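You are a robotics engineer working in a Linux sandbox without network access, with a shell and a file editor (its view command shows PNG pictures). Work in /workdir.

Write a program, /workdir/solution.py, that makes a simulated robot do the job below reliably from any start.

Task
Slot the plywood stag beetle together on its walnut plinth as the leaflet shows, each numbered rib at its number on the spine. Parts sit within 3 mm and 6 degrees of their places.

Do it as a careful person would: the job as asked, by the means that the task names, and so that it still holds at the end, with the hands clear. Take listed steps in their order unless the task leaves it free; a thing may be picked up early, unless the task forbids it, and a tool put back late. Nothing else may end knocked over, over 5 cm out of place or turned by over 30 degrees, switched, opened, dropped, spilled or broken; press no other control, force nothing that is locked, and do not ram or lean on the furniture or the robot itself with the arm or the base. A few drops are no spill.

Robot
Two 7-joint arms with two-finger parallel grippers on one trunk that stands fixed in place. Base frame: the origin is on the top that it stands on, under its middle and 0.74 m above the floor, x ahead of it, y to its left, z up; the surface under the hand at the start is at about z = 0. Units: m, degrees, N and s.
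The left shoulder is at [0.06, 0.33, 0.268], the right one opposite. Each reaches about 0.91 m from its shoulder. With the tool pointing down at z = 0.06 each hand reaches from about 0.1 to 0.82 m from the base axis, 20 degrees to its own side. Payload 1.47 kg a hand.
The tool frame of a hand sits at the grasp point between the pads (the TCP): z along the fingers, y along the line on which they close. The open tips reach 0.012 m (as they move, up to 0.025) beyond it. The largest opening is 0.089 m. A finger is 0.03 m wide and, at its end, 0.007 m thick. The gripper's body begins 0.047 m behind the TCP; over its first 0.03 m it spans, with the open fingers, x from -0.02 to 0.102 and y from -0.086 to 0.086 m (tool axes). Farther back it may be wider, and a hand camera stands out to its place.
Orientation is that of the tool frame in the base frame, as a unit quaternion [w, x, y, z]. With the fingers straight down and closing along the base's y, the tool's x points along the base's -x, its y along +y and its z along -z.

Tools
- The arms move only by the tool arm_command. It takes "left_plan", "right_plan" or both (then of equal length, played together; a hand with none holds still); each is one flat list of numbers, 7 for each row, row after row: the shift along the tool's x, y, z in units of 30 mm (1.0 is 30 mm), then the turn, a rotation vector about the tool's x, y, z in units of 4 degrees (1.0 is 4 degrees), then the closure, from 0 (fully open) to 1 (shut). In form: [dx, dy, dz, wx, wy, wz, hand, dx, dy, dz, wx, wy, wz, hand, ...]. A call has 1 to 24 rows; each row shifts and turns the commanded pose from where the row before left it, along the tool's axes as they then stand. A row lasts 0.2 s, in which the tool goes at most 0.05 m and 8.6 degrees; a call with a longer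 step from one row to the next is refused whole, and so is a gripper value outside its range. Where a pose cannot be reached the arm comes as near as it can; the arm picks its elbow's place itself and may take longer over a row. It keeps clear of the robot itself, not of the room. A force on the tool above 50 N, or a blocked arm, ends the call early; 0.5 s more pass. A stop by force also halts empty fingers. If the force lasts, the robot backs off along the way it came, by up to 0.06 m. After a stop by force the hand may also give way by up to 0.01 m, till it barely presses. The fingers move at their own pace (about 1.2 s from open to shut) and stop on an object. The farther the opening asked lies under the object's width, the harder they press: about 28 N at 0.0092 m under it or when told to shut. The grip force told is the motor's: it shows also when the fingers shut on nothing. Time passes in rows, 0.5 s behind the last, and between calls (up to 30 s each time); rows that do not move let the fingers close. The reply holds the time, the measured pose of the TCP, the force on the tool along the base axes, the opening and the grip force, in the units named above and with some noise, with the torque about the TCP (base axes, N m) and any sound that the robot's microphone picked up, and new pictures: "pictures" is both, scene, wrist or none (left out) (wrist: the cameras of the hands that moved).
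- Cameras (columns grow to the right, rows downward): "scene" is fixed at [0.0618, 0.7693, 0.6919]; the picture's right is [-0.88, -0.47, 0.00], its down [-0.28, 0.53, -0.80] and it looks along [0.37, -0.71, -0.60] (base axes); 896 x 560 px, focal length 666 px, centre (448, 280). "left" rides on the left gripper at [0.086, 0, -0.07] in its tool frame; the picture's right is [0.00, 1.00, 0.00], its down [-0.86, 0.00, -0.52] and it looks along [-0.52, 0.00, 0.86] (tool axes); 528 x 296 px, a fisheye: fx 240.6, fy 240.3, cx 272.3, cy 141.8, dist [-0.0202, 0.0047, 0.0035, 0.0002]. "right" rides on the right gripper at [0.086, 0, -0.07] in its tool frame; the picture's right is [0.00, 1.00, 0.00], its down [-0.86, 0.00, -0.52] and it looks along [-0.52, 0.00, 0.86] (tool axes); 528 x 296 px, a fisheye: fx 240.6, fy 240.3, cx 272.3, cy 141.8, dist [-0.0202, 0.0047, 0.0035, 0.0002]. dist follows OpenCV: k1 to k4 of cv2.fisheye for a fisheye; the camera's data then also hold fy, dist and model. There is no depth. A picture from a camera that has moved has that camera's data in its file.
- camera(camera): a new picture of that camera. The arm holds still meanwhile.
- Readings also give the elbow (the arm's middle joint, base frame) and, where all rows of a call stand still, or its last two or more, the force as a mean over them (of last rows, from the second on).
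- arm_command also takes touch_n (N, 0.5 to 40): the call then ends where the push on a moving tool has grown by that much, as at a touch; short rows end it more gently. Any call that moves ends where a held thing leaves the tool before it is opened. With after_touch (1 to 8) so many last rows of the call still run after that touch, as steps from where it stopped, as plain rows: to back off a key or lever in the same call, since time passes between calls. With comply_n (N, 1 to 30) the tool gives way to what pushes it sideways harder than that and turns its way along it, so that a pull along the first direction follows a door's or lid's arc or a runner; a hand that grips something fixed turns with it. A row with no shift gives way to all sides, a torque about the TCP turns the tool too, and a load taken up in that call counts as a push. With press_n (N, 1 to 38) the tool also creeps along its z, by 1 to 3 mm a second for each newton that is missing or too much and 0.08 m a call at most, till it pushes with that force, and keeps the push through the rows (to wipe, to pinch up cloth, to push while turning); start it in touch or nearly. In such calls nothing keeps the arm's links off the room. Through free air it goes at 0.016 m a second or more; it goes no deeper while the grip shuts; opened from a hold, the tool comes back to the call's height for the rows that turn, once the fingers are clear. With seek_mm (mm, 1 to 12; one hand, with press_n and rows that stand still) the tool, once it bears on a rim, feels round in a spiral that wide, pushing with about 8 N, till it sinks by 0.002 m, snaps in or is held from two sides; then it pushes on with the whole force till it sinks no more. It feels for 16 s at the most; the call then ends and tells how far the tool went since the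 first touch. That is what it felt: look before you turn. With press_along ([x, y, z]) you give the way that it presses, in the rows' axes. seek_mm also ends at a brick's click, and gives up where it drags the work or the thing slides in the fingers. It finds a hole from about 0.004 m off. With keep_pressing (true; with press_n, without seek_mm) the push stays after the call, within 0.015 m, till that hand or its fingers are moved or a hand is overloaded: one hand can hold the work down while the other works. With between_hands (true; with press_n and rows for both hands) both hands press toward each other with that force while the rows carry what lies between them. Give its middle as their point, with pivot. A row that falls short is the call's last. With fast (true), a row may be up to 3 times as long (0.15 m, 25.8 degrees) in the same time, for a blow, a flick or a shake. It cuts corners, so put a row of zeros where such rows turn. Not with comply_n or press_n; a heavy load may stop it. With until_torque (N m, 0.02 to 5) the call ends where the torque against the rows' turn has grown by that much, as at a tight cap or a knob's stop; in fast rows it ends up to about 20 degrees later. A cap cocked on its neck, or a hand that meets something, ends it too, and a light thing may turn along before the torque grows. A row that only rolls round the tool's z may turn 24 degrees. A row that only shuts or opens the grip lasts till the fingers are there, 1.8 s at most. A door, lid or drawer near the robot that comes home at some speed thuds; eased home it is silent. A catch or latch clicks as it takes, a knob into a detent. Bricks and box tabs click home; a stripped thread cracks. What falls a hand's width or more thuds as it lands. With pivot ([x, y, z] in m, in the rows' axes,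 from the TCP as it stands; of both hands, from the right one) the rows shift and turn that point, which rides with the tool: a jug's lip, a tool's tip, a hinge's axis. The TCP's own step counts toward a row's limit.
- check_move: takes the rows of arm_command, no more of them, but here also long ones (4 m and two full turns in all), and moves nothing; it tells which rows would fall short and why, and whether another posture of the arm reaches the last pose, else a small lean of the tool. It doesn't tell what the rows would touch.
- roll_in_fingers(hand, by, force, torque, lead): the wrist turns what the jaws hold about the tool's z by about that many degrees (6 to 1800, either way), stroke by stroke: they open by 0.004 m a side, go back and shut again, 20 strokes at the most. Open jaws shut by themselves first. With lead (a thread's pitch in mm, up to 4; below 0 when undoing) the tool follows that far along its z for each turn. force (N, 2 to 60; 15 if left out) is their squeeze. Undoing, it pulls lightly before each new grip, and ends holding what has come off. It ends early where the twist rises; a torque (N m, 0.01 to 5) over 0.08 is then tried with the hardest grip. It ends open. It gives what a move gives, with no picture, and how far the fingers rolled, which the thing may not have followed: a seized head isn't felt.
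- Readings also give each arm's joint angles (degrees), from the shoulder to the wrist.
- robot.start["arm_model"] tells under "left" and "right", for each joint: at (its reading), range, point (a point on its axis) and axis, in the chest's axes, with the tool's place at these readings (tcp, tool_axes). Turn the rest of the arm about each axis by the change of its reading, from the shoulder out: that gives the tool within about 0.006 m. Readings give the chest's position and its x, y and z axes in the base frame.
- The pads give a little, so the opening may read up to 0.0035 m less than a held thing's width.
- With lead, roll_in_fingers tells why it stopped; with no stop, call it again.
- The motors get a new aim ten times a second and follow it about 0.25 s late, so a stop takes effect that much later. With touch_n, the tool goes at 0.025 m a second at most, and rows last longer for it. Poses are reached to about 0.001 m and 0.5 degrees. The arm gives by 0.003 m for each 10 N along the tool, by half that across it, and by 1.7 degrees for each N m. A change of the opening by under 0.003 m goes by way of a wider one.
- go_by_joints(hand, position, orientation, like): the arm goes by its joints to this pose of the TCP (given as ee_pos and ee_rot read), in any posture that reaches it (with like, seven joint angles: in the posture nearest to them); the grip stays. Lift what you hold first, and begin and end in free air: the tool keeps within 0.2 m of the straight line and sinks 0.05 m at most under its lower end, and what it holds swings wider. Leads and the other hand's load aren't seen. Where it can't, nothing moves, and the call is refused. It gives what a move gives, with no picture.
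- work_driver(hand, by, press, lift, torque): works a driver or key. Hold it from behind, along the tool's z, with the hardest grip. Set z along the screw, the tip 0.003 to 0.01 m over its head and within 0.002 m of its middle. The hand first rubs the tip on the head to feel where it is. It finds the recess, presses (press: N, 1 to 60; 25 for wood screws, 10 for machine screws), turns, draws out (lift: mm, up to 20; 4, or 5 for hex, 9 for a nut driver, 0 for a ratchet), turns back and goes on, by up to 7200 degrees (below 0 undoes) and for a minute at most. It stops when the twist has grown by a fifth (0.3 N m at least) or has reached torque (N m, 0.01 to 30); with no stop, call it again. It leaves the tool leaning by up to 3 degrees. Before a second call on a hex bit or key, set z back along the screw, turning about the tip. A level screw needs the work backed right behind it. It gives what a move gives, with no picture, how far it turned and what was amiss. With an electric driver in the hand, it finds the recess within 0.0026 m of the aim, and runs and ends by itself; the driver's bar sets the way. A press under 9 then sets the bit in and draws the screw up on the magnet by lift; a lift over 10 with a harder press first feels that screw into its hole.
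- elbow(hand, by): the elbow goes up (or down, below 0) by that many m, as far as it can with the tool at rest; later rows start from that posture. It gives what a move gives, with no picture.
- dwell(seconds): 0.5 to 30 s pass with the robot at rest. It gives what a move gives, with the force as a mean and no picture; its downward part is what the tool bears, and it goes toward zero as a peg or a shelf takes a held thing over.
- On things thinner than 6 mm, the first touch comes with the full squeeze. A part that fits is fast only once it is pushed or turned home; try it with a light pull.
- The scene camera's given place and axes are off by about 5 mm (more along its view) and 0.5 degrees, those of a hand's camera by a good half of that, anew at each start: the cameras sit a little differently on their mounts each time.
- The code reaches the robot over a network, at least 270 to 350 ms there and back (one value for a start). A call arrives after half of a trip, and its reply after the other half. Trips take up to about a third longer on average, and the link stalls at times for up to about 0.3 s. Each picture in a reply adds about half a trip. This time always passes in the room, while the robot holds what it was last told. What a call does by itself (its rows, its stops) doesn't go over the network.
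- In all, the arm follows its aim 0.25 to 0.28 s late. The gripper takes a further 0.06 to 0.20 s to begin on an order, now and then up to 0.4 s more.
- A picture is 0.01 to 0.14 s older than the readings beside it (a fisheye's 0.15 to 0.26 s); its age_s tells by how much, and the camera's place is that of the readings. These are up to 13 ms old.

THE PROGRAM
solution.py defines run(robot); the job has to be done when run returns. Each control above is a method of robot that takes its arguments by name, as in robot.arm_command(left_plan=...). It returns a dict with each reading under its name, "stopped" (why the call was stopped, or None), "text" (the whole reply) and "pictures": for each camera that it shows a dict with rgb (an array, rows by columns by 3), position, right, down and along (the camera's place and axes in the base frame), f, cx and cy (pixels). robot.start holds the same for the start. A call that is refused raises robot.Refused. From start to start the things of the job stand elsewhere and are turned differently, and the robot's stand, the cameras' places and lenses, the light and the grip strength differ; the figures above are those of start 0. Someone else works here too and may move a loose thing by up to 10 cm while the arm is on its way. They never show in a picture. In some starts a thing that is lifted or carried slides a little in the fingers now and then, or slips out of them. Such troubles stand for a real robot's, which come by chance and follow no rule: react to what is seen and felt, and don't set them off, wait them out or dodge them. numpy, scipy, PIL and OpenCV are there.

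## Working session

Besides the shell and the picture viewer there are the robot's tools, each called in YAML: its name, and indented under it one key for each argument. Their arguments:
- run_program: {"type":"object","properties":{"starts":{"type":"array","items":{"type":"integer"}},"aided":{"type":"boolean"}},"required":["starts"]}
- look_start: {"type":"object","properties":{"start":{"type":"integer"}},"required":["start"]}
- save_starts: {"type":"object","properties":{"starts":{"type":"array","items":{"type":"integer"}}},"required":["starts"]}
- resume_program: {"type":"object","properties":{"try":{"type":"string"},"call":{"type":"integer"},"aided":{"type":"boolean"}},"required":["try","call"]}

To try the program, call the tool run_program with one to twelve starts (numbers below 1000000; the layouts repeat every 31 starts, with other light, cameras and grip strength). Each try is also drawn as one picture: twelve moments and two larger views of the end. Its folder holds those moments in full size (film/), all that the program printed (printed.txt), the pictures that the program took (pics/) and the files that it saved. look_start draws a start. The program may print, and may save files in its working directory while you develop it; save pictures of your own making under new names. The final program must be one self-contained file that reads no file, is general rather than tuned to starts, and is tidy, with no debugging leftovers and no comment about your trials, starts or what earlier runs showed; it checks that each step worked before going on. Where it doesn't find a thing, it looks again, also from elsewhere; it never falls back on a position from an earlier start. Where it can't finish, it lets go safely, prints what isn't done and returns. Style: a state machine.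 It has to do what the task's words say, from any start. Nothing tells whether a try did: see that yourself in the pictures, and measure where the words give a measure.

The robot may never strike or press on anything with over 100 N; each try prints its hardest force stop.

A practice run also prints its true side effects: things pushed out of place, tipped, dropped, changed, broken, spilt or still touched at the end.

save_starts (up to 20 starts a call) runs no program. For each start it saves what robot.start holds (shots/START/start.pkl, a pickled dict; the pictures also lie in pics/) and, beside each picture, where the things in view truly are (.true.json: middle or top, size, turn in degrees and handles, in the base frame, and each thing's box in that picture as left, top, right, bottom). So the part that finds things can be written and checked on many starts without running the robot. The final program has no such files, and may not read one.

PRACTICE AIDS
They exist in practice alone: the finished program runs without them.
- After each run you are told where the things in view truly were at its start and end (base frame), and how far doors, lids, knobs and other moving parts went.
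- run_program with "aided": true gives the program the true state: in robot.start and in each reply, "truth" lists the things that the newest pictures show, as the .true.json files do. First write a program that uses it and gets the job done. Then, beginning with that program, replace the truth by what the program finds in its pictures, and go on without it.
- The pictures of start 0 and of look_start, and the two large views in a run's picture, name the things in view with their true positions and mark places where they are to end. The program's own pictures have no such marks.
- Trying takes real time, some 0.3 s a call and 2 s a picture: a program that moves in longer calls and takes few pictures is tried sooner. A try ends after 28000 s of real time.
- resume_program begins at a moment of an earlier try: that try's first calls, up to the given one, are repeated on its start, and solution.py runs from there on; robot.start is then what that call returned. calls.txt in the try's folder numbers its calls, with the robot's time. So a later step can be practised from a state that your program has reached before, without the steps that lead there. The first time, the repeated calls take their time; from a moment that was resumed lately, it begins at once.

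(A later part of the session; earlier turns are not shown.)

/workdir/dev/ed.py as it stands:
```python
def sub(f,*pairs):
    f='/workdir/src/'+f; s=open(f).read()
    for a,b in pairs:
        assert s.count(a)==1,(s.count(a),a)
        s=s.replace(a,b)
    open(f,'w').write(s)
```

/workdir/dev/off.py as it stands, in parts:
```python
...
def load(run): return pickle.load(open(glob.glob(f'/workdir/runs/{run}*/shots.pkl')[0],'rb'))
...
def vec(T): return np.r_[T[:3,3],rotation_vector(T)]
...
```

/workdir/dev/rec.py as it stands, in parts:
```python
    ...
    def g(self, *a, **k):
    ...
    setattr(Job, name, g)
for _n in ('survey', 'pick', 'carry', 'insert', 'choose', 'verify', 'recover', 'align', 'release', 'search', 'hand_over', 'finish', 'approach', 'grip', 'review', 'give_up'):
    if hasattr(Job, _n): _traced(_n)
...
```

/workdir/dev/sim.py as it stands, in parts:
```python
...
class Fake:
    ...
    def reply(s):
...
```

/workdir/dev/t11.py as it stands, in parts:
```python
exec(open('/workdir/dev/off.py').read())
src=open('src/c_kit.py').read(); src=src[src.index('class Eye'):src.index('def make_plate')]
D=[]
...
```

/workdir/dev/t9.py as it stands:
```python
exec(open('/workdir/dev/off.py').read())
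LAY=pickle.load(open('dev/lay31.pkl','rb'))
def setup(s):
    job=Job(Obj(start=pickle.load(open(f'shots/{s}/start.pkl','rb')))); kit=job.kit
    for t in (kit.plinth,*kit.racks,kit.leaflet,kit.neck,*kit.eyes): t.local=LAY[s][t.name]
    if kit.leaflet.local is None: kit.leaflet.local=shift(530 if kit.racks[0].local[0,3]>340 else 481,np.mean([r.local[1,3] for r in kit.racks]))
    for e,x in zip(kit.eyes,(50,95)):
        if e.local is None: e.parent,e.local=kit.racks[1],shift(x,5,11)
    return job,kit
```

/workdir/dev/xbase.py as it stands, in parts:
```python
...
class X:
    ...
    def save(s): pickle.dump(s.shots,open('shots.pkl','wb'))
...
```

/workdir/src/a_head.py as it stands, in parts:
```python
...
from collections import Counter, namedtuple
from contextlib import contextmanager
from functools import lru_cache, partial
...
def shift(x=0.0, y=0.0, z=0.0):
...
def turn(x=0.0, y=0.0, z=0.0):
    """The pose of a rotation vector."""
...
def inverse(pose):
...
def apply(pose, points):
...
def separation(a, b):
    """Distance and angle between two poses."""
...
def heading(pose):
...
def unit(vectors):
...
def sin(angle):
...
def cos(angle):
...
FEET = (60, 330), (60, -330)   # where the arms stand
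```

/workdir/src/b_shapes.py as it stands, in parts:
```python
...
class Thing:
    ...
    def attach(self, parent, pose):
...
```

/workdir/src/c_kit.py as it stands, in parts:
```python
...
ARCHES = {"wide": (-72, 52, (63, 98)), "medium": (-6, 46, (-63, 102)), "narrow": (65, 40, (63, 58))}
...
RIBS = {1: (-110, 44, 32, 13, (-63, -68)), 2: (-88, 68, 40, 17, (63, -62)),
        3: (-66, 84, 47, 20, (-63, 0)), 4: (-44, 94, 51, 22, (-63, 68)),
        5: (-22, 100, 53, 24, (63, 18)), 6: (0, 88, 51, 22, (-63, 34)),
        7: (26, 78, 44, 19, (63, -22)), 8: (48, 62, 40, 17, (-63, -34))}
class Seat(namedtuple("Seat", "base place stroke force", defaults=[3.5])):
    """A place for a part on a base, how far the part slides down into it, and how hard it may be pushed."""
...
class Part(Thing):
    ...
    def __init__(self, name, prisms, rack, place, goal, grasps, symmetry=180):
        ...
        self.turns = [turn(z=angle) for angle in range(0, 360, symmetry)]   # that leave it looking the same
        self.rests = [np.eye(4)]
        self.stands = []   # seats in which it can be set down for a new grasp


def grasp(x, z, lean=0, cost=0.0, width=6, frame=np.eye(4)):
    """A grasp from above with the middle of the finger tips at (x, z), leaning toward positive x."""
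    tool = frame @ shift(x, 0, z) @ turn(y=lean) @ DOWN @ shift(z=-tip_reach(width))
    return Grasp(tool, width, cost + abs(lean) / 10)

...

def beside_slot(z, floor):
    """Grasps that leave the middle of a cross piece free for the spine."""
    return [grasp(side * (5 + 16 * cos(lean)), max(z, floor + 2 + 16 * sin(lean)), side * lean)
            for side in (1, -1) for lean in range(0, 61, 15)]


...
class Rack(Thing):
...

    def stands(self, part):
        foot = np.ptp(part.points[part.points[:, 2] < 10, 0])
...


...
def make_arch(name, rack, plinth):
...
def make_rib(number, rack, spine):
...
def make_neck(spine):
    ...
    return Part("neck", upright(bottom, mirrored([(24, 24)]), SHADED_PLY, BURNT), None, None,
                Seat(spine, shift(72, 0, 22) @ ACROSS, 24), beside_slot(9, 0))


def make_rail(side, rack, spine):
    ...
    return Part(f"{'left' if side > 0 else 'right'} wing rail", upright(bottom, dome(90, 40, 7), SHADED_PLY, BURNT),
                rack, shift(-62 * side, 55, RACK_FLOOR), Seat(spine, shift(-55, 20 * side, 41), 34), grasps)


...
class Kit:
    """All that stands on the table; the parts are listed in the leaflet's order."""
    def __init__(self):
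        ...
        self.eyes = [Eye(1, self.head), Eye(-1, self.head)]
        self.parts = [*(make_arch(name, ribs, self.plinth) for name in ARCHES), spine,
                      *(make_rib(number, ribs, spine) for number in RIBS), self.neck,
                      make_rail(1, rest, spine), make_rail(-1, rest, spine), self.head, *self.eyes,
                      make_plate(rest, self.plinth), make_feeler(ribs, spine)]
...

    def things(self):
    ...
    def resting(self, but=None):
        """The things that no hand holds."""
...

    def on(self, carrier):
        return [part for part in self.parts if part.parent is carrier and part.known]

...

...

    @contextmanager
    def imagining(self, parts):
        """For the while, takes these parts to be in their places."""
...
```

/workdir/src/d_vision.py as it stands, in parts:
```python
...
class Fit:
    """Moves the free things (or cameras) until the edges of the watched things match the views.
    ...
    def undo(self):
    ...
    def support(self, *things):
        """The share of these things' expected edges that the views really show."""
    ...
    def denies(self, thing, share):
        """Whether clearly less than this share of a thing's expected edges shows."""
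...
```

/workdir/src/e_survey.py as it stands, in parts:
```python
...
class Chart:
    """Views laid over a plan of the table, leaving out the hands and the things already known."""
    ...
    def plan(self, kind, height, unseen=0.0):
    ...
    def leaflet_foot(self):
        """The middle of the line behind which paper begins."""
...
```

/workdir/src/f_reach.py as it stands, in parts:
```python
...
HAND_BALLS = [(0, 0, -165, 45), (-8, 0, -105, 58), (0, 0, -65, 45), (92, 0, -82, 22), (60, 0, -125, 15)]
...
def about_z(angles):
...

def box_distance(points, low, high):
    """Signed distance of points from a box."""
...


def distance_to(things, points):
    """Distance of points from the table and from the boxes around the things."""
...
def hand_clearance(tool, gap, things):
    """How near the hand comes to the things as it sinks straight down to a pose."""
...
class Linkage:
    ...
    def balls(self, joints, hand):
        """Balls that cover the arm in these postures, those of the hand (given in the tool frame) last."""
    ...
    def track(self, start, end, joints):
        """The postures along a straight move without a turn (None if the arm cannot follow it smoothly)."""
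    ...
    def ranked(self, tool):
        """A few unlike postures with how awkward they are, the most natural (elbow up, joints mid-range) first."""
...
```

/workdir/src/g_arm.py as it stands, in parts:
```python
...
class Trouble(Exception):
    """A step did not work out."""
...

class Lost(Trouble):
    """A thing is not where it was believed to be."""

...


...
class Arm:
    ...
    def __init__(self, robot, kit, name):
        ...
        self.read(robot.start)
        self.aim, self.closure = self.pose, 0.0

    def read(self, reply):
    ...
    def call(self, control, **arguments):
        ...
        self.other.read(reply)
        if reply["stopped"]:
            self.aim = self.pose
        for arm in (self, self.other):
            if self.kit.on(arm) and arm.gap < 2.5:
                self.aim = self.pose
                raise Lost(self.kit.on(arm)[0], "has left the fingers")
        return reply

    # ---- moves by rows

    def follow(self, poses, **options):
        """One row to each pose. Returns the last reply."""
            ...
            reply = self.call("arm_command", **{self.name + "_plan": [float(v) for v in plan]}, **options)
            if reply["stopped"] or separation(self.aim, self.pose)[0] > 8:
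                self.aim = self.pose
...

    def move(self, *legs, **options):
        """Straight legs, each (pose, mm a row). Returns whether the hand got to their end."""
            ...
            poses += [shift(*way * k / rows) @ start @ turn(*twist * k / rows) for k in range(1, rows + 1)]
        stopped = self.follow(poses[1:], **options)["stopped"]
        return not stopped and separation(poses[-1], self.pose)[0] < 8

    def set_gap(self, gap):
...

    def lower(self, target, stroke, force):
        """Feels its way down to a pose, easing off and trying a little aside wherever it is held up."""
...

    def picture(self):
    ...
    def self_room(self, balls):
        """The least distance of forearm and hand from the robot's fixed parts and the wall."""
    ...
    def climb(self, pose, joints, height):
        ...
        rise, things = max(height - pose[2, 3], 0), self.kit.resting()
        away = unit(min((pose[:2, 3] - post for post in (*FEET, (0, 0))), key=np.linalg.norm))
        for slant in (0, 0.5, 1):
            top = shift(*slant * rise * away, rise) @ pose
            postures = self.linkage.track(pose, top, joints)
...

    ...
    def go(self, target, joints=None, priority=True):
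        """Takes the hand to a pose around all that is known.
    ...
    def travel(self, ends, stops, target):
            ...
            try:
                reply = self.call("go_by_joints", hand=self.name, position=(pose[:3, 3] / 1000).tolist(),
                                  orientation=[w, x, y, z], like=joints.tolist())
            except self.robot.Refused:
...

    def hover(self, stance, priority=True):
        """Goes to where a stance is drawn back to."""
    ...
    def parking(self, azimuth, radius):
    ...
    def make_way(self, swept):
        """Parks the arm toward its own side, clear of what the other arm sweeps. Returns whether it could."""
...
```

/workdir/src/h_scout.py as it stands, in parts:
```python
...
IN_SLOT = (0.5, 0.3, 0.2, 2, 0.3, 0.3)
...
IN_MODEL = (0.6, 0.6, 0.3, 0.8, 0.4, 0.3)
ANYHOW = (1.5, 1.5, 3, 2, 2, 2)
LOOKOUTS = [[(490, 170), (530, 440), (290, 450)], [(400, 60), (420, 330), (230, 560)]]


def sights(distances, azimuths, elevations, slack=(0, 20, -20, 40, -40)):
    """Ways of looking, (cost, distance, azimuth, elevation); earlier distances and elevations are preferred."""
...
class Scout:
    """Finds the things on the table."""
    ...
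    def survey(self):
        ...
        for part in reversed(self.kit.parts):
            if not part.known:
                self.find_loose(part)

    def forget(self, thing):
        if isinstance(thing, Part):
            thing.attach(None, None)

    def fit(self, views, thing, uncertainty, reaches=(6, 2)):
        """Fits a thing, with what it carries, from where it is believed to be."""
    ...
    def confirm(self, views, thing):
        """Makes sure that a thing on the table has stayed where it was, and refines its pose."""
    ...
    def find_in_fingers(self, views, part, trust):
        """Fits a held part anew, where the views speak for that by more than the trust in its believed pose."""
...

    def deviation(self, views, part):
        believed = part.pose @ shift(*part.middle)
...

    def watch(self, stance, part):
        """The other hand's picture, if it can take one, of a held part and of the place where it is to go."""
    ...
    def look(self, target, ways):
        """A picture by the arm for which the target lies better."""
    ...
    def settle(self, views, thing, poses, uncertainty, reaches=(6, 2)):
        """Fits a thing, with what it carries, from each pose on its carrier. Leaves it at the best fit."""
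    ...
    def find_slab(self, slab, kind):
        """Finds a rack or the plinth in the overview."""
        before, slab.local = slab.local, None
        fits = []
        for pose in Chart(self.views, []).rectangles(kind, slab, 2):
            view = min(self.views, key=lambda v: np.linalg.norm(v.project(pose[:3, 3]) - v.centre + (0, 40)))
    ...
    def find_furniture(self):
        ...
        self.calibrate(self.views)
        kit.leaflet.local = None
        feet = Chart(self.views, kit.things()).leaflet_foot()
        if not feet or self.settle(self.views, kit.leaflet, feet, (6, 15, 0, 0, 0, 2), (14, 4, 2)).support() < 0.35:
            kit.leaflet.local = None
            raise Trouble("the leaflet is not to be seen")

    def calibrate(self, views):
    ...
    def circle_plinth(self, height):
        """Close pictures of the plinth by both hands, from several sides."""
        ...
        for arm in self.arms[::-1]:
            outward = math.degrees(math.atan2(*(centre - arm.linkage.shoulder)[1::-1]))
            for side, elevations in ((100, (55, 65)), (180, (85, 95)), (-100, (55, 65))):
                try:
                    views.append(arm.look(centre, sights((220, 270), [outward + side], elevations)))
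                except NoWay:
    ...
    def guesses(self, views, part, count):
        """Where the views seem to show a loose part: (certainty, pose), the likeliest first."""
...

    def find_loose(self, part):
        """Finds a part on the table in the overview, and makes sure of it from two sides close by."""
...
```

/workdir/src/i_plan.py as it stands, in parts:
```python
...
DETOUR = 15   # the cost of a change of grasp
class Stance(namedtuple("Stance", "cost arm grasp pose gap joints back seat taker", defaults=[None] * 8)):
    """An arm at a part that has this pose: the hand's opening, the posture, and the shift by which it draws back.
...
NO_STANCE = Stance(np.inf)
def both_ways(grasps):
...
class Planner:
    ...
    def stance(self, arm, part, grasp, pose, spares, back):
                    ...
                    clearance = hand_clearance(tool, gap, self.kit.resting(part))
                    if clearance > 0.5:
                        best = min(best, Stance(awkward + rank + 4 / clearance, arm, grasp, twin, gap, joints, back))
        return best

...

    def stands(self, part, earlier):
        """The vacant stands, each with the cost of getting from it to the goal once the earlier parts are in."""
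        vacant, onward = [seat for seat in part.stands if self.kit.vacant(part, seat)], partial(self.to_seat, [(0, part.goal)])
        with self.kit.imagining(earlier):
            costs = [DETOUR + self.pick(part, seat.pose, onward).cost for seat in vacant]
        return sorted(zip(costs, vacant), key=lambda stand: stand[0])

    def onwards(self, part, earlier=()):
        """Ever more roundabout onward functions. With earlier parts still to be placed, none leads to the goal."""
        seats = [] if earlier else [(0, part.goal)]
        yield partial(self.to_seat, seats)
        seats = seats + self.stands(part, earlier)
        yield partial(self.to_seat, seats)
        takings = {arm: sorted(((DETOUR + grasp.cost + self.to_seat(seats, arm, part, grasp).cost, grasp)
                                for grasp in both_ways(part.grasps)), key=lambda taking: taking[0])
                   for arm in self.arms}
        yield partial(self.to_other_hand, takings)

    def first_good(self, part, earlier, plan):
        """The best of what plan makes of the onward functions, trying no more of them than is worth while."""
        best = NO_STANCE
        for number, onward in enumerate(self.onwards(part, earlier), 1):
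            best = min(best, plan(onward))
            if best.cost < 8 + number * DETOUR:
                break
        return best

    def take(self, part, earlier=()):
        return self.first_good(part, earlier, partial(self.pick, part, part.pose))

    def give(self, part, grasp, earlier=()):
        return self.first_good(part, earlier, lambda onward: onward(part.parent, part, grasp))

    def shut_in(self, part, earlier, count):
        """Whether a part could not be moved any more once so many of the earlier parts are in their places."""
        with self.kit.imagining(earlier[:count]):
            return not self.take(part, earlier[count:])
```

```bash
cd /workdir; python - <<'E'
exec(open('dev/ed.py').read())
sub('a_head.py',('from contextlib import contextmanager','from contextlib import contextmanager, suppress'))
sub('c_kit.py',('''        self.stands = []   # seats in which it can be set down for a new grasp
''','''        self.stands = []   # seats in which it can be set down for a new grasp
        self.haunts = [Seat(rack, place, 10)] if rack else []   # seats in which to look for it first
        self.done = False

    def sit(self, seat):
        self.parent, self.local, self.done = seat.base, seat.place, seat is self.goal
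'''),('''        self.rests = [np.eye(4)]
''','''        self.rests = [np.eye(4)]   # how it may stand or lie on the table
'''),('shift(-55, 20 * side, 41), 34)','shift(-55, 20 * side, 41.7), 34)'),
('''        self.parts = [*(make_arch(name, ribs, self.plinth) for name in ARCHES), spine,
                      *(make_rib(number, ribs, spine) for number in RIBS), self.neck,
''','''        self.arches = [make_arch(name, ribs, self.plinth) for name in ARCHES]
        self.parts = [*self.arches, spine, *(make_rib(number, ribs, spine) for number in RIBS), self.neck,
'''),
('''    def on(self, carrier):''','''    def todo(self):
        return [part for part in self.parts if not part.done]

    def earlier(self, part):
        """The parts still to be put in before this one."""
        return [other for other in self.parts[:self.parts.index(part)] if not other.done]

    def on(self, carrier):'''),
('''    @contextmanager
''','''    def room_for(self, thing, pose):
        """Whether the table is free for a thing at this pose."""
        others = [other for other in self.resting() if other.root is not thing]
        return distance_to(others, apply(shift(z=12) @ pose, thing.points)).min() > 10

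    @contextmanager
'''))
sub('f_reach.py',('''def box_distance(''','''def outward(pose):
    """The level direction in which a pose lies from the nearest of the robot's posts."""
    return unit(min((pose[:2, 3] - post for post in (*FEET, (0, 0))), key=np.linalg.norm))


def box_distance('''))
sub('g_arm.py',('''        away = unit(min((pose[:2, 3] - post for post in (*FEET, (0, 0))), key=np.linalg.norm))
''',''),('slant * rise * away','slant * rise * outward(pose)'),
('''class Lost(Trouble):
''','''class Surprise(Trouble):
    """The table is not as it was believed to be."""


class Lost(Surprise):
'''),
('''            if reply["stopped"]:
                raise Trouble(f"the {self.name} arm was stopped: {reply['stopped']}")
            self.aim = pose
        return separation(self.aim, target)[0] < 1 or self.move((target, 15))
''','''            if reply["stopped"]:
                raise Surprise(f"the {self.name} arm was stopped: {reply['stopped']}")
            self.aim = pose
        if separation(self.aim, target)[0] < 1 or self.move((target, 8), touch_n=6):
            return True
        stopped = self.stopped
        self.move((ends[1], 15))
        if stopped:
            raise Surprise(f"the {self.name} hand met something")
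        return False
'''),
('''        self.aim, self.closure = self.pose, 0.0
''','''        self.aim, self.closure, self.stopped = self.pose, 0.0, None
'''),
('''        if reply["stopped"]:
            self.aim = self.pose
        for arm''','''        self.stopped = reply["stopped"]
        if self.stopped:
            self.aim = self.pose
        for arm'''),
('''            if reply["stopped"] or separation''','''            if self.stopped or separation'''),
('''        stopped = self.follow(poses[1:], **options)["stopped"]
        return not stopped and''','''        self.follow(poses[1:], **options)
        return not self.stopped and'''),
('''                reply = self.call("go_by_joints", hand=self.name, position=(pose[:3, 3] / 1000).tolist(),
                                  orientation''','''                self.call("go_by_joints", hand=self.name, position=(pose[:3, 3] / 1000).tolist(),
                          orientation'''),
('''            if reply["stopped"]:
                raise Surprise(f"the {self.name} arm was stopped: {reply['stopped']}")''','''            if self.stopped:
                raise Surprise(f"the {self.name} arm was stopped: {self.stopped}")'''))

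s=open('src/h_scout.py').read()
a=s.index('    def deviation'); b=s.index('    def watch')
sub('h_scout.py',(s[a:b],'''    def sits_well(self, views, part):
        """Whether a part shows just where its seat should hold it."""
        believed = part.pose @ shift(*part.middle)
        fit = Fit(views, self.kit.things(), [part], {part: ANYHOW}).run((8, 3, 2))
        distance, angle = separation(believed, part.pose @ shift(*part.middle))
        fit.undo()
        if fit.denies(part, 0.4):
            raise Lost(part)
        return distance < 2.7 and angle < 5.5

'''),
('''            if not part.known:
                self.find_loose(part)
''','''            if part.local is None and not any(self.find_seated(part, seat) for seat in part.haunts):
                self.find_loose(part)
'''),
('''            thing.attach(None, None)

    def fit''','''            thing.parent, thing.local, thing.done = None, None, False

    def fit'''),
('''        before, slab.local = slab.local, None
        fits = []
''','''        if slab.known:
            with suppress(Lost):
                return self.confirm(self.views, slab)
        before, fits = slab.local, []
'''),
('''        kit.leaflet.local = None
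        feet = Chart(self.views, kit.things()).leaflet_foot()
        if not feet or self.settle(self.views, kit.leaflet, feet, (6, 15, 0, 0, 0, 2), (14, 4, 2)).support() < 0.35:
            kit.leaflet.local = None
            raise Trouble("the leaflet is not to be seen")
''','''        if not kit.leaflet.known:
            feet = Chart(self.views, kit.things()).leaflet_foot()
            if not feet or self.settle(self.views, kit.leaflet, feet, (6, 15, 0, 0, 0, 2), (14, 4, 2)).support() < 0.35:
                kit.leaflet.local = None
                raise Trouble("the leaflet is not to be seen")
'''),
('''            outward = math.degrees(math.atan2(*(centre - arm.linkage.shoulder)[1::-1]))
''','''            bearing = math.degrees(math.atan2(*(centre - arm.linkage.shoulder)[1::-1]))
'''),('[outward + side]','[bearing + side]'))
s=open('src/h_scout.py').read()
a=s.index('    def find_loose')
sub('h_scout.py',(s[a:],'''    def close_views(self, part, pose):
        """Pictures, from two sides close by if that can be done, of where a part may be."""
        views = []
        try:
            for side, elevations in ((0, (50, 65, 80)), (90, (70, 85, 100))):
                azimuths = heading(pose) + side + np.array([90, -90])
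                views.append(self.look(apply(pose, part.middle), sights((200, 260, 330), azimuths, elevations)))
        except NoWay:
            views += self.views
        return views

    def find_seated(self, part, seat):
        """Looks for a part in a seat, where it may also sit askew or too high."""
        views = self.close_views(part, seat.pose)
        part.sit(seat)
        with suppress(Lost):
            if self.sits_well(views, part) and self.fit(views, part, IN_SLOT, (3, 2)).support(part) > 0.5:
                return True
        raised = [shift(z=share * seat.stroke) @ seat.place for share in (0, 0.25, 0.5, 0.75, 1)]
        part.done = False
        if self.settle(views, part, raised, ASKEW, (8, 3, 2)).support(part) < 0.6:
            self.forget(part)
        return part.known

    def find_loose(self, part):
        """Finds a part on the table in the overview, and makes sure of it from close by."""
        for _, pose in self.guesses(self.views, part, 12)[:4]:
            for certainty, close in self.guesses(self.close_views(part, pose), part, 3):
                if certainty > 0.55 and math.dist(apply(close, part.middle), apply(pose, part.middle)) < 40:
                    part.attach(None, close)
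                    return
        raise Trouble(f"the {part.name} is not to be seen")
'''),('''ANYHOW = (1.5, 1.5, 3, 2, 2, 2)
''','''ANYHOW = (1.5, 1.5, 3, 2, 2, 2)
ASKEW = (2, 2, 3, 5, 5, 3)
'''))

s=open('src/i_plan.py').read()
a=s.index('    def stands(self')
sub('i_plan.py',(s[a:],'''    def stands(self, part, earlier):
        """The vacant stands, each with the cost of getting from it to the goal once the earlier parts are in."""
        vacant, onward = [seat for seat in part.stands if self.kit.vacant(part, seat)], partial(self.to_seat, [(0, part.goal)])
        with self.kit.imagining(earlier):
            costs = [DETOUR + self.pick(part, seat.pose, onward).cost for seat in vacant]
        return sorted(zip(costs, vacant), key=lambda stand: stand[0])

    def onwards(self, part, earlier):
        """Ever more roundabout onward functions. With earlier parts still to be placed, none leads to the goal."""
        seats = [] if earlier else [(0, part.goal)]
        yield partial(self.to_seat, seats)
        seats = seats + self.stands(part, earlier)
        yield partial(self.to_seat, seats)
        takings = {arm: sorted(((DETOUR + grasp.cost + self.to_seat(seats, arm, part, grasp).cost, grasp)
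                                for grasp in both_ways(part.grasps)), key=lambda taking: taking[0])
                   for arm in self.arms}
        yield partial(self.to_other_hand, takings)

    def first_good(self, part, earlier, plan):
        """The best of what plan makes of the onward functions, trying no more of them than is worth while."""
        best = NO_STANCE
        for number, onward in enumerate(self.onwards(part, earlier), 1):
            best = min(best, plan(onward))
            if best.cost < 8 + number * DETOUR:
                break
        return best

    def take(self, part, earlier):
        return self.first_good(part, earlier, partial(self.pick, part, part.pose))

    def give(self, part, grasp, earlier):
        return self.first_good(part, earlier, lambda onward: onward(part.parent, part, grasp))

    def shut_in(self, part, count):
        """Whether a part could not be moved any more once so many of the earlier parts are in their places."""
        earlier = self.kit.earlier(part)
        with self.kit.imagining(earlier[:count]):
            return not self.take(part, earlier[count:])

    def to_table(self, part, grasp):
        """Onto a free spot of the table."""
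        plinth = self.kit.plinth
        spots = [shift(x, y) for x in (250, 350, 450) for y in range(-500, 501, 100)]
        seats = [(0, Seat(plinth, inverse(plinth.pose) @ spot, 20)) for spot in spots if self.kit.room_for(part, spot)]
        return self.to_seat(seats, part.parent, part, grasp)

    def within_reach(self, part):
        """Whether a hand can get at a part's goal when its turn comes."""
        with self.kit.imagining(self.kit.earlier(part)):
            return any(self.to_seat([(0, part.goal)], arm, part, grasp)
                       for grasp in both_ways(part.grasps) for arm in self.arms)

    def plinth_shift(self):
        """A small shift of the plinth away from the robot, if some goal is within reach only that way."""
        plinth, before = self.kit.plinth, self.kit.plinth.local
        ways = [np.zeros(2), *(38 * about_z(angle)[:2, :2] @ outward(before) for angle in (0, 30, -30, 60, -60))]
        for way in ways:
            plinth.local = shift(*way) @ before
            fine = all(map(self.within_reach, self.kit.todo()[1:]))
            plinth.local = before
            if fine and (not way.any() or self.kit.room_for(plinth, shift(*way) @ before)):
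                return way
        return ways[0]
'''),
('''                    if clearance > 0.5:
                        best = min(best, Stance(awkward + rank + 4 / clearance, arm, grasp, twin, gap, joints, back))
''','''                    if clearance > (-1.5 if part.held else 0.5):
                        cost = awkward + rank + 4 / max(clearance, 0.3)
                        best = min(best, Stance(cost, arm, grasp, twin, gap, joints, back))
'''))
E
cat > src/j_job.py <<'E'


# ---------------------------------------------------------------- the job

PATIENCE = 9   # troubles put up with on the way from one seated part to the next


class Job:
    """The state machine: each state does one step, checks it, and returns the next state.

    survey > choose > approach > grip > carry > (hand_over > carry) > align > insert > (draw_plinth) > release >
    verify > choose ... > review > finish. A Trouble leads through recover to survey, choose or carry, or at
    last to give_up.
    """

    def __init__(self, robot):
        self.kit = Kit()
        self.arms = left, right = Arm(robot, self.kit, "left"), Arm(robot, self.kit, "right")
        left.other, right.other = right, left
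        self.scout, self.planner = Scout(self.kit, self.arms), Planner(self.kit, self.arms)
        self.early = []   # parts to be set aside before the model shuts them in
        self.part = self.stance = self.grasp = None
        self.surveyed, self.troubles = False, Counter()

    def run(self):
        state = self.survey
        while state:
            try:
                state = state()
            except Trouble as trouble:
                state = self.recover(trouble)

    @property
    def stage(self):
        return len(self.kit.todo())

    @property
    def holding(self):
        return self.part is not None and self.part.held

    def resume(self):
        return self.carry if self.holding else self.choose

    def recover(self, trouble):
        print("Trouble:", trouble)
        if isinstance(trouble, Lost):
            self.scout.forget(trouble.thing)
        elif self.stance:
            self.planner.failures += [self.stance] * (3 if isinstance(trouble, NoWay) else 1)
        self.surveyed &= not isinstance(trouble, Surprise)
        self.stance = None
        self.troubles[self.stage] += 1
        if self.troubles[self.stage] > PATIENCE:
            return self.give_up
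        return self.resume if self.surveyed else self.survey

    # ---- fetching a part

    def survey(self):
        self.scout.survey()
        self.surveyed = True
        self.early = [part for count, part in enumerate(self.kit.todo())
                      if count and not part.held and self.planner.shut_in(part, count)]
        return self.resume

    def choose(self):
        if not self.kit.todo():
            return self.review
        urgent = [part for part in self.early if self.planner.shut_in(part, 1)]
        for self.part in (*urgent, self.kit.todo()[0]):
            self.stance = self.planner.take(self.part, self.kit.earlier(self.part))
            if self.stance:
                return self.approach
        self.planner.failures.clear()
        raise Surprise(f"the {self.part.name} is out of reach")

    def approach(self):
        part, stance = self.part, self.stance
        part.attach(part.parent, stance.pose)
        stance.arm.set_gap(stance.gap)
        stance.arm.hover(stance)
        views = [stance.arm.picture()]
        self.scout.confirm(views, part.root)
        if part.parent and self.scout.fit(views, part, IN_SLOT, (3, 2)).denies(part, 0.35):
            raise Lost(part)
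        return self.grip if max(separation(part.pose, stance.pose)) < 5 else self.choose

    def grip(self):
        arm = self.stance.arm
        self.close_on_part(self.stance)
        arm.move((shift(z=14) @ arm.aim, 4), (self.stance.back @ arm.aim, 15))
        return self.carry

    def close_on_part(self, stance):
        arm, part, grasp = stance.arm, self.part, stance.grasp
        tool = part.pose @ grasp.tool
        legs = [(shift(*share * stance.back[:3, 3]) @ tool, pace) for share, pace in ((0.7, 10), (0.15, 5), (0, 2.5))]
        arrived = arm.move(*legs, touch_n=4)
        if arrived:
            arm.set_gap(0)
        if not arrived or abs(arm.gap - grasp.width) > 2.5:
            arm.set_gap(stance.gap)
            arm.move((stance.back @ tool, 8))
            raise Trouble(f"the {part.name} was not gripped")
        along, _, deep = (inverse(arm.pose) @ tool)[:3, 3]
        part.parent, part.local, self.grasp = arm, shift(along, 0, deep) @ inverse(grasp.tool), grasp

    # ---- putting it in

    def carry(self):
        self.stance = self.planner.give(self.part, self.grasp, self.kit.earlier(self.part))
        if not self.stance:
            raise Trouble(f"the {self.part.name} cannot be put anywhere")
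        if self.stance.taker:
            return self.hand_over
        self.stance.arm.hover(self.stance)
        return self.align

    def has_slid(self, views):
        """Finds the part in the fingers. Tells whether the grasp has changed so much that a new plan is due."""
        self.scout.find_in_fingers(views, self.part, 0.1 if self.troubles[self.stage] else 0.45)
        tool = inverse(self.part.local)
        slid = max(separation(tool, self.grasp.tool)) > 3.5
        if slid:
            self.grasp = self.grasp._replace(tool=tool)
        return slid

    def hand_over(self):
        giver, taker = self.stance, self.stance.taker
        giver.arm.go(giver.tool, giver.joints)
        if self.has_slid(self.scout.watch(giver, self.part) + [giver.arm.picture()]):
            return self.carry
        taker.arm.set_gap(taker.gap)
        taker.arm.hover(taker, priority=False)
        self.close_on_part(taker)
        giver.arm.set_gap(giver.gap)
        giver.arm.move((giver.back @ giver.arm.aim, 6))
        return self.carry

    def align(self):
        stance, base = self.stance, self.stance.seat.base
        views = self.scout.watch(stance, self.part) + [stance.arm.picture()]
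        self.scout.confirm(views, base.root)
        if base.parent:
            self.scout.fit(views, base, IN_MODEL, (3, 2))
        return self.carry if self.has_slid(views) else self.insert

    def insert(self):
        part, arm, seat = self.part, self.stance.arm, self.stance.seat
        twins = (seat.pose @ symmetry for symmetry in part.turns)
        tool = min(twins, key=lambda twin: separation(twin, self.stance.pose)[1]) @ inverse(part.local)
        part.haunts = [seat, *part.haunts[:1]]
        if not (arm.move((shift(z=seat.stroke + 3) @ tool, 3), touch_n=3) and arm.lower(tool, seat.stroke, seat.force)):
            arm.move((shift(z=seat.stroke + 15) @ arm.aim, 4))
            raise Trouble(f"the {part.name} does not go in")
        return self.draw_plinth if seat is self.kit.arches[1].goal else self.release

    def draw_plinth(self):
        """Where the robot's own body bars a later goal, draws the plinth away a little by its middle arch."""
        arm, way = self.stance.arm, self.planner.plinth_shift()
        if way.any():
            start = arm.aim
            arm.other.make_way(arm.balls(arm.joints))
            arm.move((shift(*way) @ start, 2), touch_n=20)
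            self.kit.plinth.local = shift(*(arm.pose - start)[:2, 3]) @ self.kit.plinth.local
        return self.release

    def release(self):
        arm = self.stance.arm
        self.part.sit(self.stance.seat)
        arm.let_go(self.stance.gap)
        if self.part in self.early:
            self.early.remove(self.part)
        return self.verify

    def verify(self):
        views = [arm.picture() for arm in self.arms]
        self.scout.confirm(views, self.part.root)
        if not self.scout.sits_well(views, self.part):
            raise Lost(self.part, "does not sit well")
        return self.choose

    # ---- ending

    def review(self):
        views = self.scout.circle_plinth(70)
        self.scout.confirm(views, self.kit.plinth)
        for part in self.kit.parts:
            part.done = self.scout.sits_well(views, part)
        return self.finish

    def give_up(self):
        """Sets down what a hand still holds, on a free spot if the hand can get to one."""
        with suppress(Trouble):
            if self.holding:
                arm, stance = self.part.parent, self.planner.to_table(self.part, self.grasp)
                with suppress(NoWay):
                    if stance:
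                        arm.hover(stance)
                arm.move((shift(z=-arm.aim[2, 3]) @ arm.aim, 3), touch_n=2)
                self.part.attach(None, self.part.pose)
                arm.let_go(opening(self.grasp, 10))
        return self.finish

    def finish(self):
        for arm in self.arms:
            with suppress(Trouble):
                arm.go(arm.parking(45, 300))
        left = ", ".join(part.name for part in self.kit.todo())
        print(f"Not done: {left}" if left else "The beetle is complete.")


def run(robot):
    Job(robot).run()
E
python - <<'E'
exec(open('dev/ed.py').read())
sub('g_arm.py',('''    def lower(self''','''    def let_go(self, gap):
        self.set_gap(gap)
        self.move((shift(z=24) @ self.aim, 6), (shift(z=50) @ self.aim, 15))

    def lower(self'''))
E
sed -i "s/'review', 'give_up')/'review', 'give_up', 'draw_plinth')/" dev/rec.py; tail -c 200 src/h_scout.py; head -3 src/i_plan.py; cat dev/pre_way.py dev/sims.sh; (python dev/sim.py 7 > /tmp/a.txt 2>&1 & PRE="exec(open('dev/pre_way.py').read())" python dev/sim.py 20 > /tmp/b.txt 2>&1; wait); cat /tmp/a.txt; head -60 /tmp/b.txt | cut -c1-200
```

```text
ath.dist(apply(close, part.middle), apply(pose, part.middle)) < 40:
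                    part.attach(None, close)
                    return
        raise Trouble(f"the {part.name} is not to be seen")
# ---------------------------------------------------------------- choosing hands and grasps

HOVER = 60   # how far from a part the hand pauses to look at it
import traceback
_go=Arm.__dict__.get('_go') or Arm.go; Arm._go=_go
LASTGO=[]
def go(self,target,joints=None,priority=True):
    try: return _go(self,target,joints,priority)
    except NoWay:
        LASTGO.append((self,target,joints,priority)); raise
Arm.go=go
def rec(self,t):
    fr=[f.name for f in traceback.extract_tb(t.__traceback__)]
    print(t,fr,self.part and self.part.name,[(a.joints.round(),a.aim[:3,3].round()) for a in self.arms])
    if isinstance(t,NoWay):
        a,target,joints,pr=LASTGO[-2 if 'make_way' in fr else -1]
        print(' to',a.name,target[:3,3].round(),joints.round())
        for height,detours in ROUTES[:7:2]:
            (start, up), (end, down) = a.climb(a.aim, a.joints, height), a.climb(target, joints, height)
            between = ([], [(up[-1] + down[-1]) / 2], [up[-1], down[-1]])[detours]
            postures = [up[-1], *map(tucked, between), down[-1]]
            swings, stops = zip(*map(a.swing, postures, postures[1:]))
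            swept = np.vstack([a.balls(up), *swings, a.balls(down)])
            print('  ',height,detours,'z %.0f %.0f'%(start[2,3],end[2,3]),'room',[round(a.room(w,a.kit.resting())) for w in swings],'self',[round(a.self_room(w)) for w in (swept[:1],a.balls(up),*swings,a.balls(down),a.balls(joints))],'other %.0f'%a.other.gap_to(swept))
    return None
Job.recover=rec
export OMP_NUM_THREADS=1 OPENBLAS_NUM_THREADS=1; cd /workdir
(python dev/sim.py $(seq 0 15) > /tmp/a.txt 2>&1 &  python dev/sim.py $(seq 16 30) > /tmp/b.txt 2>&1; wait); cat /tmp/a.txt /tmp/b.txt | uniq | cut -c1-110 | tr -s ' ' | tr '\n' ';' | sed 's/start /\n/g; s/The beetle is complete./OK/g' | cut -c1-420
start 7
  hard title plate left 16 [ -10.   -7.   33.  161. -171.  -26.   14.]
The beetle is complete.
  sim 930 s, 119 swings, cpu 52
start 20
the neck is out of reach ['run', 'choose'] neck [(array([ 39., -30.,   0., 156.,   0.,  53.,  39.]), array([292., 142., 160.])), (array([ 38., -31.,   1., 153.,  53.,  42.,  93.]), array([313., -19., 
  sim 541 s, 60 swings, cpu 106
```

```bash
cd /workdir; printf '\n\n' >> src/h_scout.py; cat > /tmp/t.py <<'E'
exec(open('/workdir/dev/t9.py').read())
job,kit=setup(20); P=job.planner; p=kit.neck; E=kit.earlier(p)
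for n in (0,1,3,4,8,9,11,12):
    with kit.imagining(E[:n]):
        t=time.time(); s=P.take(p,E[n:]); 
        print(n,s.cost,s and (s.arm.name,vec(s.grasp.tool).round()),'%.1f'%(time.time()-t),[(vec(g.tool).round()[[0,3,4]],round(c,1)) for g in both_ways(p.grasps) for a in job.arms for c in [P.stance(a,p,g,p.pose,(14,10,6),shift(z=60)).cost] if c<99 and g.tool[0,3]>0])
with kit.imagining(E):
    print([(a.name,vec(g.tool).round()[[0,3,4]],round(c,1)) for g in both_ways(p.grasps) for a in job.arms for c in [P.to_seat([(0,p.goal)],a,p,g).cost] if c<99 and g.tool[0,3]>0])
    print([round(c) if c<999 else None for c,s in P.stands(p,[])])
E
python /tmp/t.py
```

```text
0 inf Stance(cost=inf, arm=None, grasp=None, pose=None, gap=None, joints=None, back=None, seat=None, taker=None) 1.4 [(array([ 21., 180.,   0.]), np.float64(12.8)), (array([  31.,   -0., -150.]), np.float64(6.3)), (array([  31., -174.,   -0.]), np.float64(2.8)), (array([  31., -174.,   -0.]), np.float64(4.0)), (array([  34.,   -0., -135.]), np.float64(8.8))]
1 inf Stance(cost=inf, arm=None, grasp=None, pose=None, gap=None, joints=None, back=None, seat=None, taker=None) 1.6 [(array([ 21., 180.,   0.]), np.float64(12.8)), (array([  31.,   -0., -150.]), np.float64(6.3))]
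3 inf Stance(cost=inf, arm=None, grasp=None, pose=None, gap=None, joints=None, back=None, seat=None, taker=None) 2.2 [(array([ 21., 180.,   0.]), np.float64(12.8)), (array([  31.,   -0., -150.]), np.float64(6.3))]
4 inf Stance(cost=inf, arm=None, grasp=None, pose=None, gap=None, joints=None, back=None, seat=None, taker=None) 2.5 [(array([ 21., 180.,   0.]), np.float64(12.8)), (array([  31.,   -0., -150.]), np.float64(6.3))]
8 inf Stance(cost=inf, arm=None, grasp=None, pose=None, gap=None, joints=None, back=None, seat=None, taker=None) 3.6 []
9 inf Stance(cost=inf, arm=None, grasp=None, pose=None, gap=None, joints=None, back=None, seat=None, taker=None) 3.9 []
11 inf Stance(cost=inf, arm=None, grasp=None, pose=None, gap=None, joints=None, back=None, seat=None, taker=None) 4.2 []
12 inf Stance(cost=inf, arm=None, grasp=None, pose=None, gap=None, joints=None, back=None, seat=None, taker=None) 5.0 []
[('left', array([ 21.,   0., 180.]), np.float64(2.0)), ('right', array([ 21.,   0., 180.]), np.float64(2.0)), ('left', array([ 21., 180.,   0.]), np.float64(2.0)), ('right', array([ 21., 180.,   0.]), np.float64(2.0)), ('left', array([  27.,   -0., -165.]), np.float64(1.9)), ('right', array([  27.,   -0., -165.]), np.float64(1.9)), ('left', array([  27., -178.,   -0.]), np.float64(1.9)), ('right', array([  27., -178.,   -0.]), np.float64(1.9)), ('left', array([  31.,   -0., -150.]), np.float64(5.2)), ('right', array([  31.,   -0., -150.]), np.float64(5.2)), ('left', array([  31., -174.,   -0.]), np.float64(5.2)), ('right', array([  31., -174.,   -0.]), np.float64(5.2)), ('left', array([  34.,   -0., -120.]), np.float64(2.6)), ('right', array([  34.,   -0., -120.]), np.float64(2.3)), ('left', array([  34., -156.,   -0.]), np.float64(2.3)), ('right', array([  34., -156.,   -0.]),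 np.float64(2.3))]
[None, None, None, None, None, None, None, None, None, None, None, None, None]
```

```bash
cd /workdir; python - <<'E'
exec(open('dev/ed.py').read())
sub('c_kit.py',('''def beside_slot(z, floor):
    """Grasps that leave the middle of a cross piece free for the spine."""
    return [grasp(side * (5 + 16 * cos(lean)), max(z, floor + 2 + 16 * sin(lean)), side * lean)
''','''def beside_slot(z, floor, cost=0.0):
    """Grasps that leave the middle of a cross piece free for the spine."""
    return [grasp(side * (5 + 16 * cos(lean)), max(z, floor + 2 + 16 * sin(lean)), side * lean, cost)
'''),('beside_slot(9, 0))','beside_slot(9, 0) + beside_slot(13, 10, 3))'))
sub('j_job.py',('''        urgent = [part for part in self.early if self.planner.shut_in(part, 1)]
        for self.part in (*urgent, self.kit.todo()[0]):
            self.stance = self.planner.take(self.part, self.kit.earlier(self.part))
            if self.stance:
                return self.approach
        self.planner.failures.clear()
''','''        for self.part in (*self.early, self.kit.todo()[0]):
            earlier = self.kit.earlier(self.part)
            self.stance = self.planner.take(self.part, earlier)
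            if self.stance and (not earlier or self.stance.cost < 2.5 * DETOUR or self.planner.shut_in(self.part, 1)):
                return self.approach
'''))
s=open('dev/t9.py').read()
print(s)
E
python - <<'E'
import pickle,numpy as np
L=pickle.load(open('/workdir/dev/lay31.pkl','rb'))
print([s for s in range(31) if L[s]['left eye'] is None or L[s]['right eye'] is None])
for s in (6,11): print([None if L[s][e] is None else L[s][e][:3,3] for e in ('left eye','right eye')])
E
cat > dev/pre_lie.py <<'E'
for k,e in enumerate(kit.eyes):
    if e.parent is None: e.local=e.local@turn(z=s*77+k*130)@e.rests[1]
E
time sh dev/sims.sh
```

```text
exec(open('/workdir/dev/off.py').read())
LAY=pickle.load(open('dev/lay31.pkl','rb'))
def setup(s):
    job=Job(Obj(start=pickle.load(open(f'shots/{s}/start.pkl','rb')))); kit=job.kit
    for t in (kit.plinth,*kit.racks,kit.leaflet,kit.neck,*kit.eyes): t.local=LAY[s][t.name]
    if kit.leaflet.local is None: kit.leaflet.local=shift(530 if kit.racks[0].local[0,3]>340 else 481,np.mean([r.local[1,3] for r in kit.racks]))
    for e,x in zip(kit.eyes,(50,95)):
        if e.local is None: e.parent,e.local=kit.racks[1],shift(x,5,11)
    return job,kit

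[2, 3, 6, 8, 9, 10, 12, 13, 15, 16, 18, 19, 20, 22, 23, 25, 26, 28, 29]
[None, None]
[array([400.20031687,  87.53804343,   0.        ]), array([207.35632975,  72.85135768,   0.        ])]

0; stand right eye right rack of the spine [95. 5.]; stand title plate left rack of the ribs [ -63. -102.];OK; sim 1052 s, 128 swings, cpu 41;
1;OK; sim 904 s, 104 swings, cpu 19;
2; no watcher left wing rail; hard title plate left 8 [ 12. -16. 14. 167. -160. -20. 144.];OK; sim 958 s, 110 swings, cpu 19;
3;OK; sim 949 s, 108 swings, cpu 22;
4;OK; sim 931 s, 110 swings, cpu 12;
5;OK; sim 966 s, 118 swings, cpu 13;
6;OK; sim 974 s, 112 swings, cpu 13;
7; stand title plate left rack of the spine [-62. 10.]; hard title plate left 16 [ -10. -7. 33. 161. -171. -26. 14.];OK; sim 969 s, 124 swings, cpu 16;
8; no watcher neck;OK; sim 941 s, 109 swings, cpu 16;
9;OK; sim 928 s, 111 swings, cpu 13;
10;OK; sim 981 s, 122 swings, cpu 19;
11;OK; sim 1044 s, 135 swings, cpu 15;
12;OK; sim 972 s, 118 swings, cpu 15;
13;OK; sim 912 s, 104 swings, cpu 16;
14;OK; sim 935 s, 115 swings, cpu 11;
15; no watcher title plate; stand title plate left rack of the ribs [ -63. -102.];OK; sim 944 s, 110 swings, cpu 16;
16; no watcher head;OK; sim 940 s, 113 swings, cpu 26;
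17; no watcher spine;OK; sim 921 s, 107 swings, cpu 23;
18;OK; sim 996 s, 125 swings, cpu 19;
19;OK; sim 893 s, 105 swings, cpu 17;
20;OK; sim 932 s, 108 swings, cpu 25;
21;OK; sim 910 s, 112 swings, cpu 12;
22;OK; sim 982 s, 119 swings, cpu 15;
23;OK; sim 934 s, 108 swings, cpu 15;
24;OK; sim 959 s, 134 swings, cpu 20;
25;OK; sim 1004 s, 121 swings, cpu 31;
26;OK; sim 934 s, 120 swings, cpu 17;
27; no watcher head;OK; sim 911 s, 107 swings, cpu 19;
28;OK; sim 913 s, 108 swings, cpu 14;
29;OK; sim 1036 s, 130 swings, cpu 19;
30;Trouble: the right eye is out of reach;Not done: right eye, title plate, feeler; sim 1266 s, 216 swings, cpu 307;
real	9m39.566s
user	14m12.612s
sys	0m0.913s
```

```bash
cd /workdir; cat > /tmp/t.py <<'E'
exec(open('/workdir/dev/t9.py').read())
job,kit=setup(30); P=job.planner; p=kit.eyes[1]; E=kit.earlier(p)
print(vec(kit.plinth.pose),[vec(r.pose) for r in kit.racks],kit.neck.centre,[e.centre for e in kit.eyes],vec(kit.leaflet.pose))
for a in job.arms:
  for g in both_ways(p.grasps):
    o=[]
    for k,sym in enumerate(p.turns):
        tool=p.pose@sym@g.tool; c=hand_clearance(tool,19,kit.resting(p))
        if c>-1: o.append('%d:%.1f/%s'%(k,c,[('x' if a.linkage.track(tool,shift(z=60)@tool,q) is None else '')+'%.0f'%a.self_room(a.linkage.balls(q,HAND_BALLS)) for q,_ in a.linkage.ranked(tool)][:1]))
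    print(a.name,g.tool[:3,3].round(),g.tool[:3,0].round(1),*o)
E
python /tmp/t.py | tr -d "'[]" | cut -c1-260
```

```text
221. -76.   0.   0.   0. -20. array(371.92, 244.28,   0.  ,   0.  ,   0.  , -89.  ), array( 363. , -455.5,    0. ,    0. ,    0. ,  -90. ) 438.  37.  12. array( 503.59, -325.4 ,    9.9 ), array( 228.02, -480.03,    9.9 )  529.58 -138.72    0.      0.      0.  
left -0. -0. 33. -0. -1. -0.
left -0. -0. 33. -0.  1.  0.
left  0.  7. 33. -0. -1. -0.
left  0.  7. 33. -0.  1.  0.
left  0. 10. 33. -0. -1. -0. 4:1.0/ 5:1.0/
left  0. 10. 33. -0.  1.  0. 4:1.0/ 5:1.0/
left -0. -3. 35. -0.  -1.   0.3
left -0. -3. 35. -0.   1.  -0.3
left  0.  2. 36. -0.  -0.9  0.5 5:-0.6/ 14:-0.8/
left  0.  2. 36. -0.   0.9 -0.5 5:-0.6/ 14:-0.8/
left  0.  7. 36. -0.  -0.7  0.7 4:-0.1/ 5:-0.5/
left  0.  7. 36. -0.   0.7 -0.7 4:-0.1/ 5:-0.5/
left  0. 20. 23. -0. -0.  1.
left  0. 20. 23. -0.  0. -1.
left   0.  20. -12. -0. -0.  1.
left   0.  20. -12. -0.  0. -1.
right -0. -0. 33. -0. -1. -0.
right -0. -0. 33. -0.  1.  0.
right  0.  7. 33. -0. -1. -0.
right  0.  7. 33. -0.  1.  0.
right  0. 10. 33. -0. -1. -0. 4:1.0/x90 5:1.0/x92
right  0. 10. 33. -0.  1.  0. 4:1.0/x68 5:1.0/x92
right -0. -3. 35. -0.  -1.   0.3
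right -0. -3. 35. -0.   1.  -0.3
right  0.  2. 36. -0.  -0.9  0.5 5:-0.6/53 14:-0.8/99
right  0.  2. 36. -0.   0.9 -0.5 5:-0.6/55 14:-0.8/99
right  0.  7. 36. -0.  -0.7  0.7 4:-0.1/ 5:-0.5/55
right  0.  7. 36. -0.   0.7 -0.7 4:-0.1/ 5:-0.5/x53
right  0. 20. 23. -0. -0.  1.
right  0. 20. 23. -0.  0. -1.
right   0.  20. -12. -0. -0.  1.
right   0.  20. -12. -0.  0. -1.
```

```bash
cd /workdir; python -c "
from PIL import Image
import glob
f=sorted(glob.glob('shots/30/pics/*.png')); print(f)
I=[Image.open(x) for x in f]; o=Image.new('RGB',(896+528,592)); o.paste(I[2],(0,0)); o.paste(I[0],(896,0)); o.paste(I[1],(896,296)); o.save('pics/v.png')"
```

```text
['shots/30/pics/000_left.png', 'shots/30/pics/000_right.png', 'shots/30/pics/000_scene.png']
```

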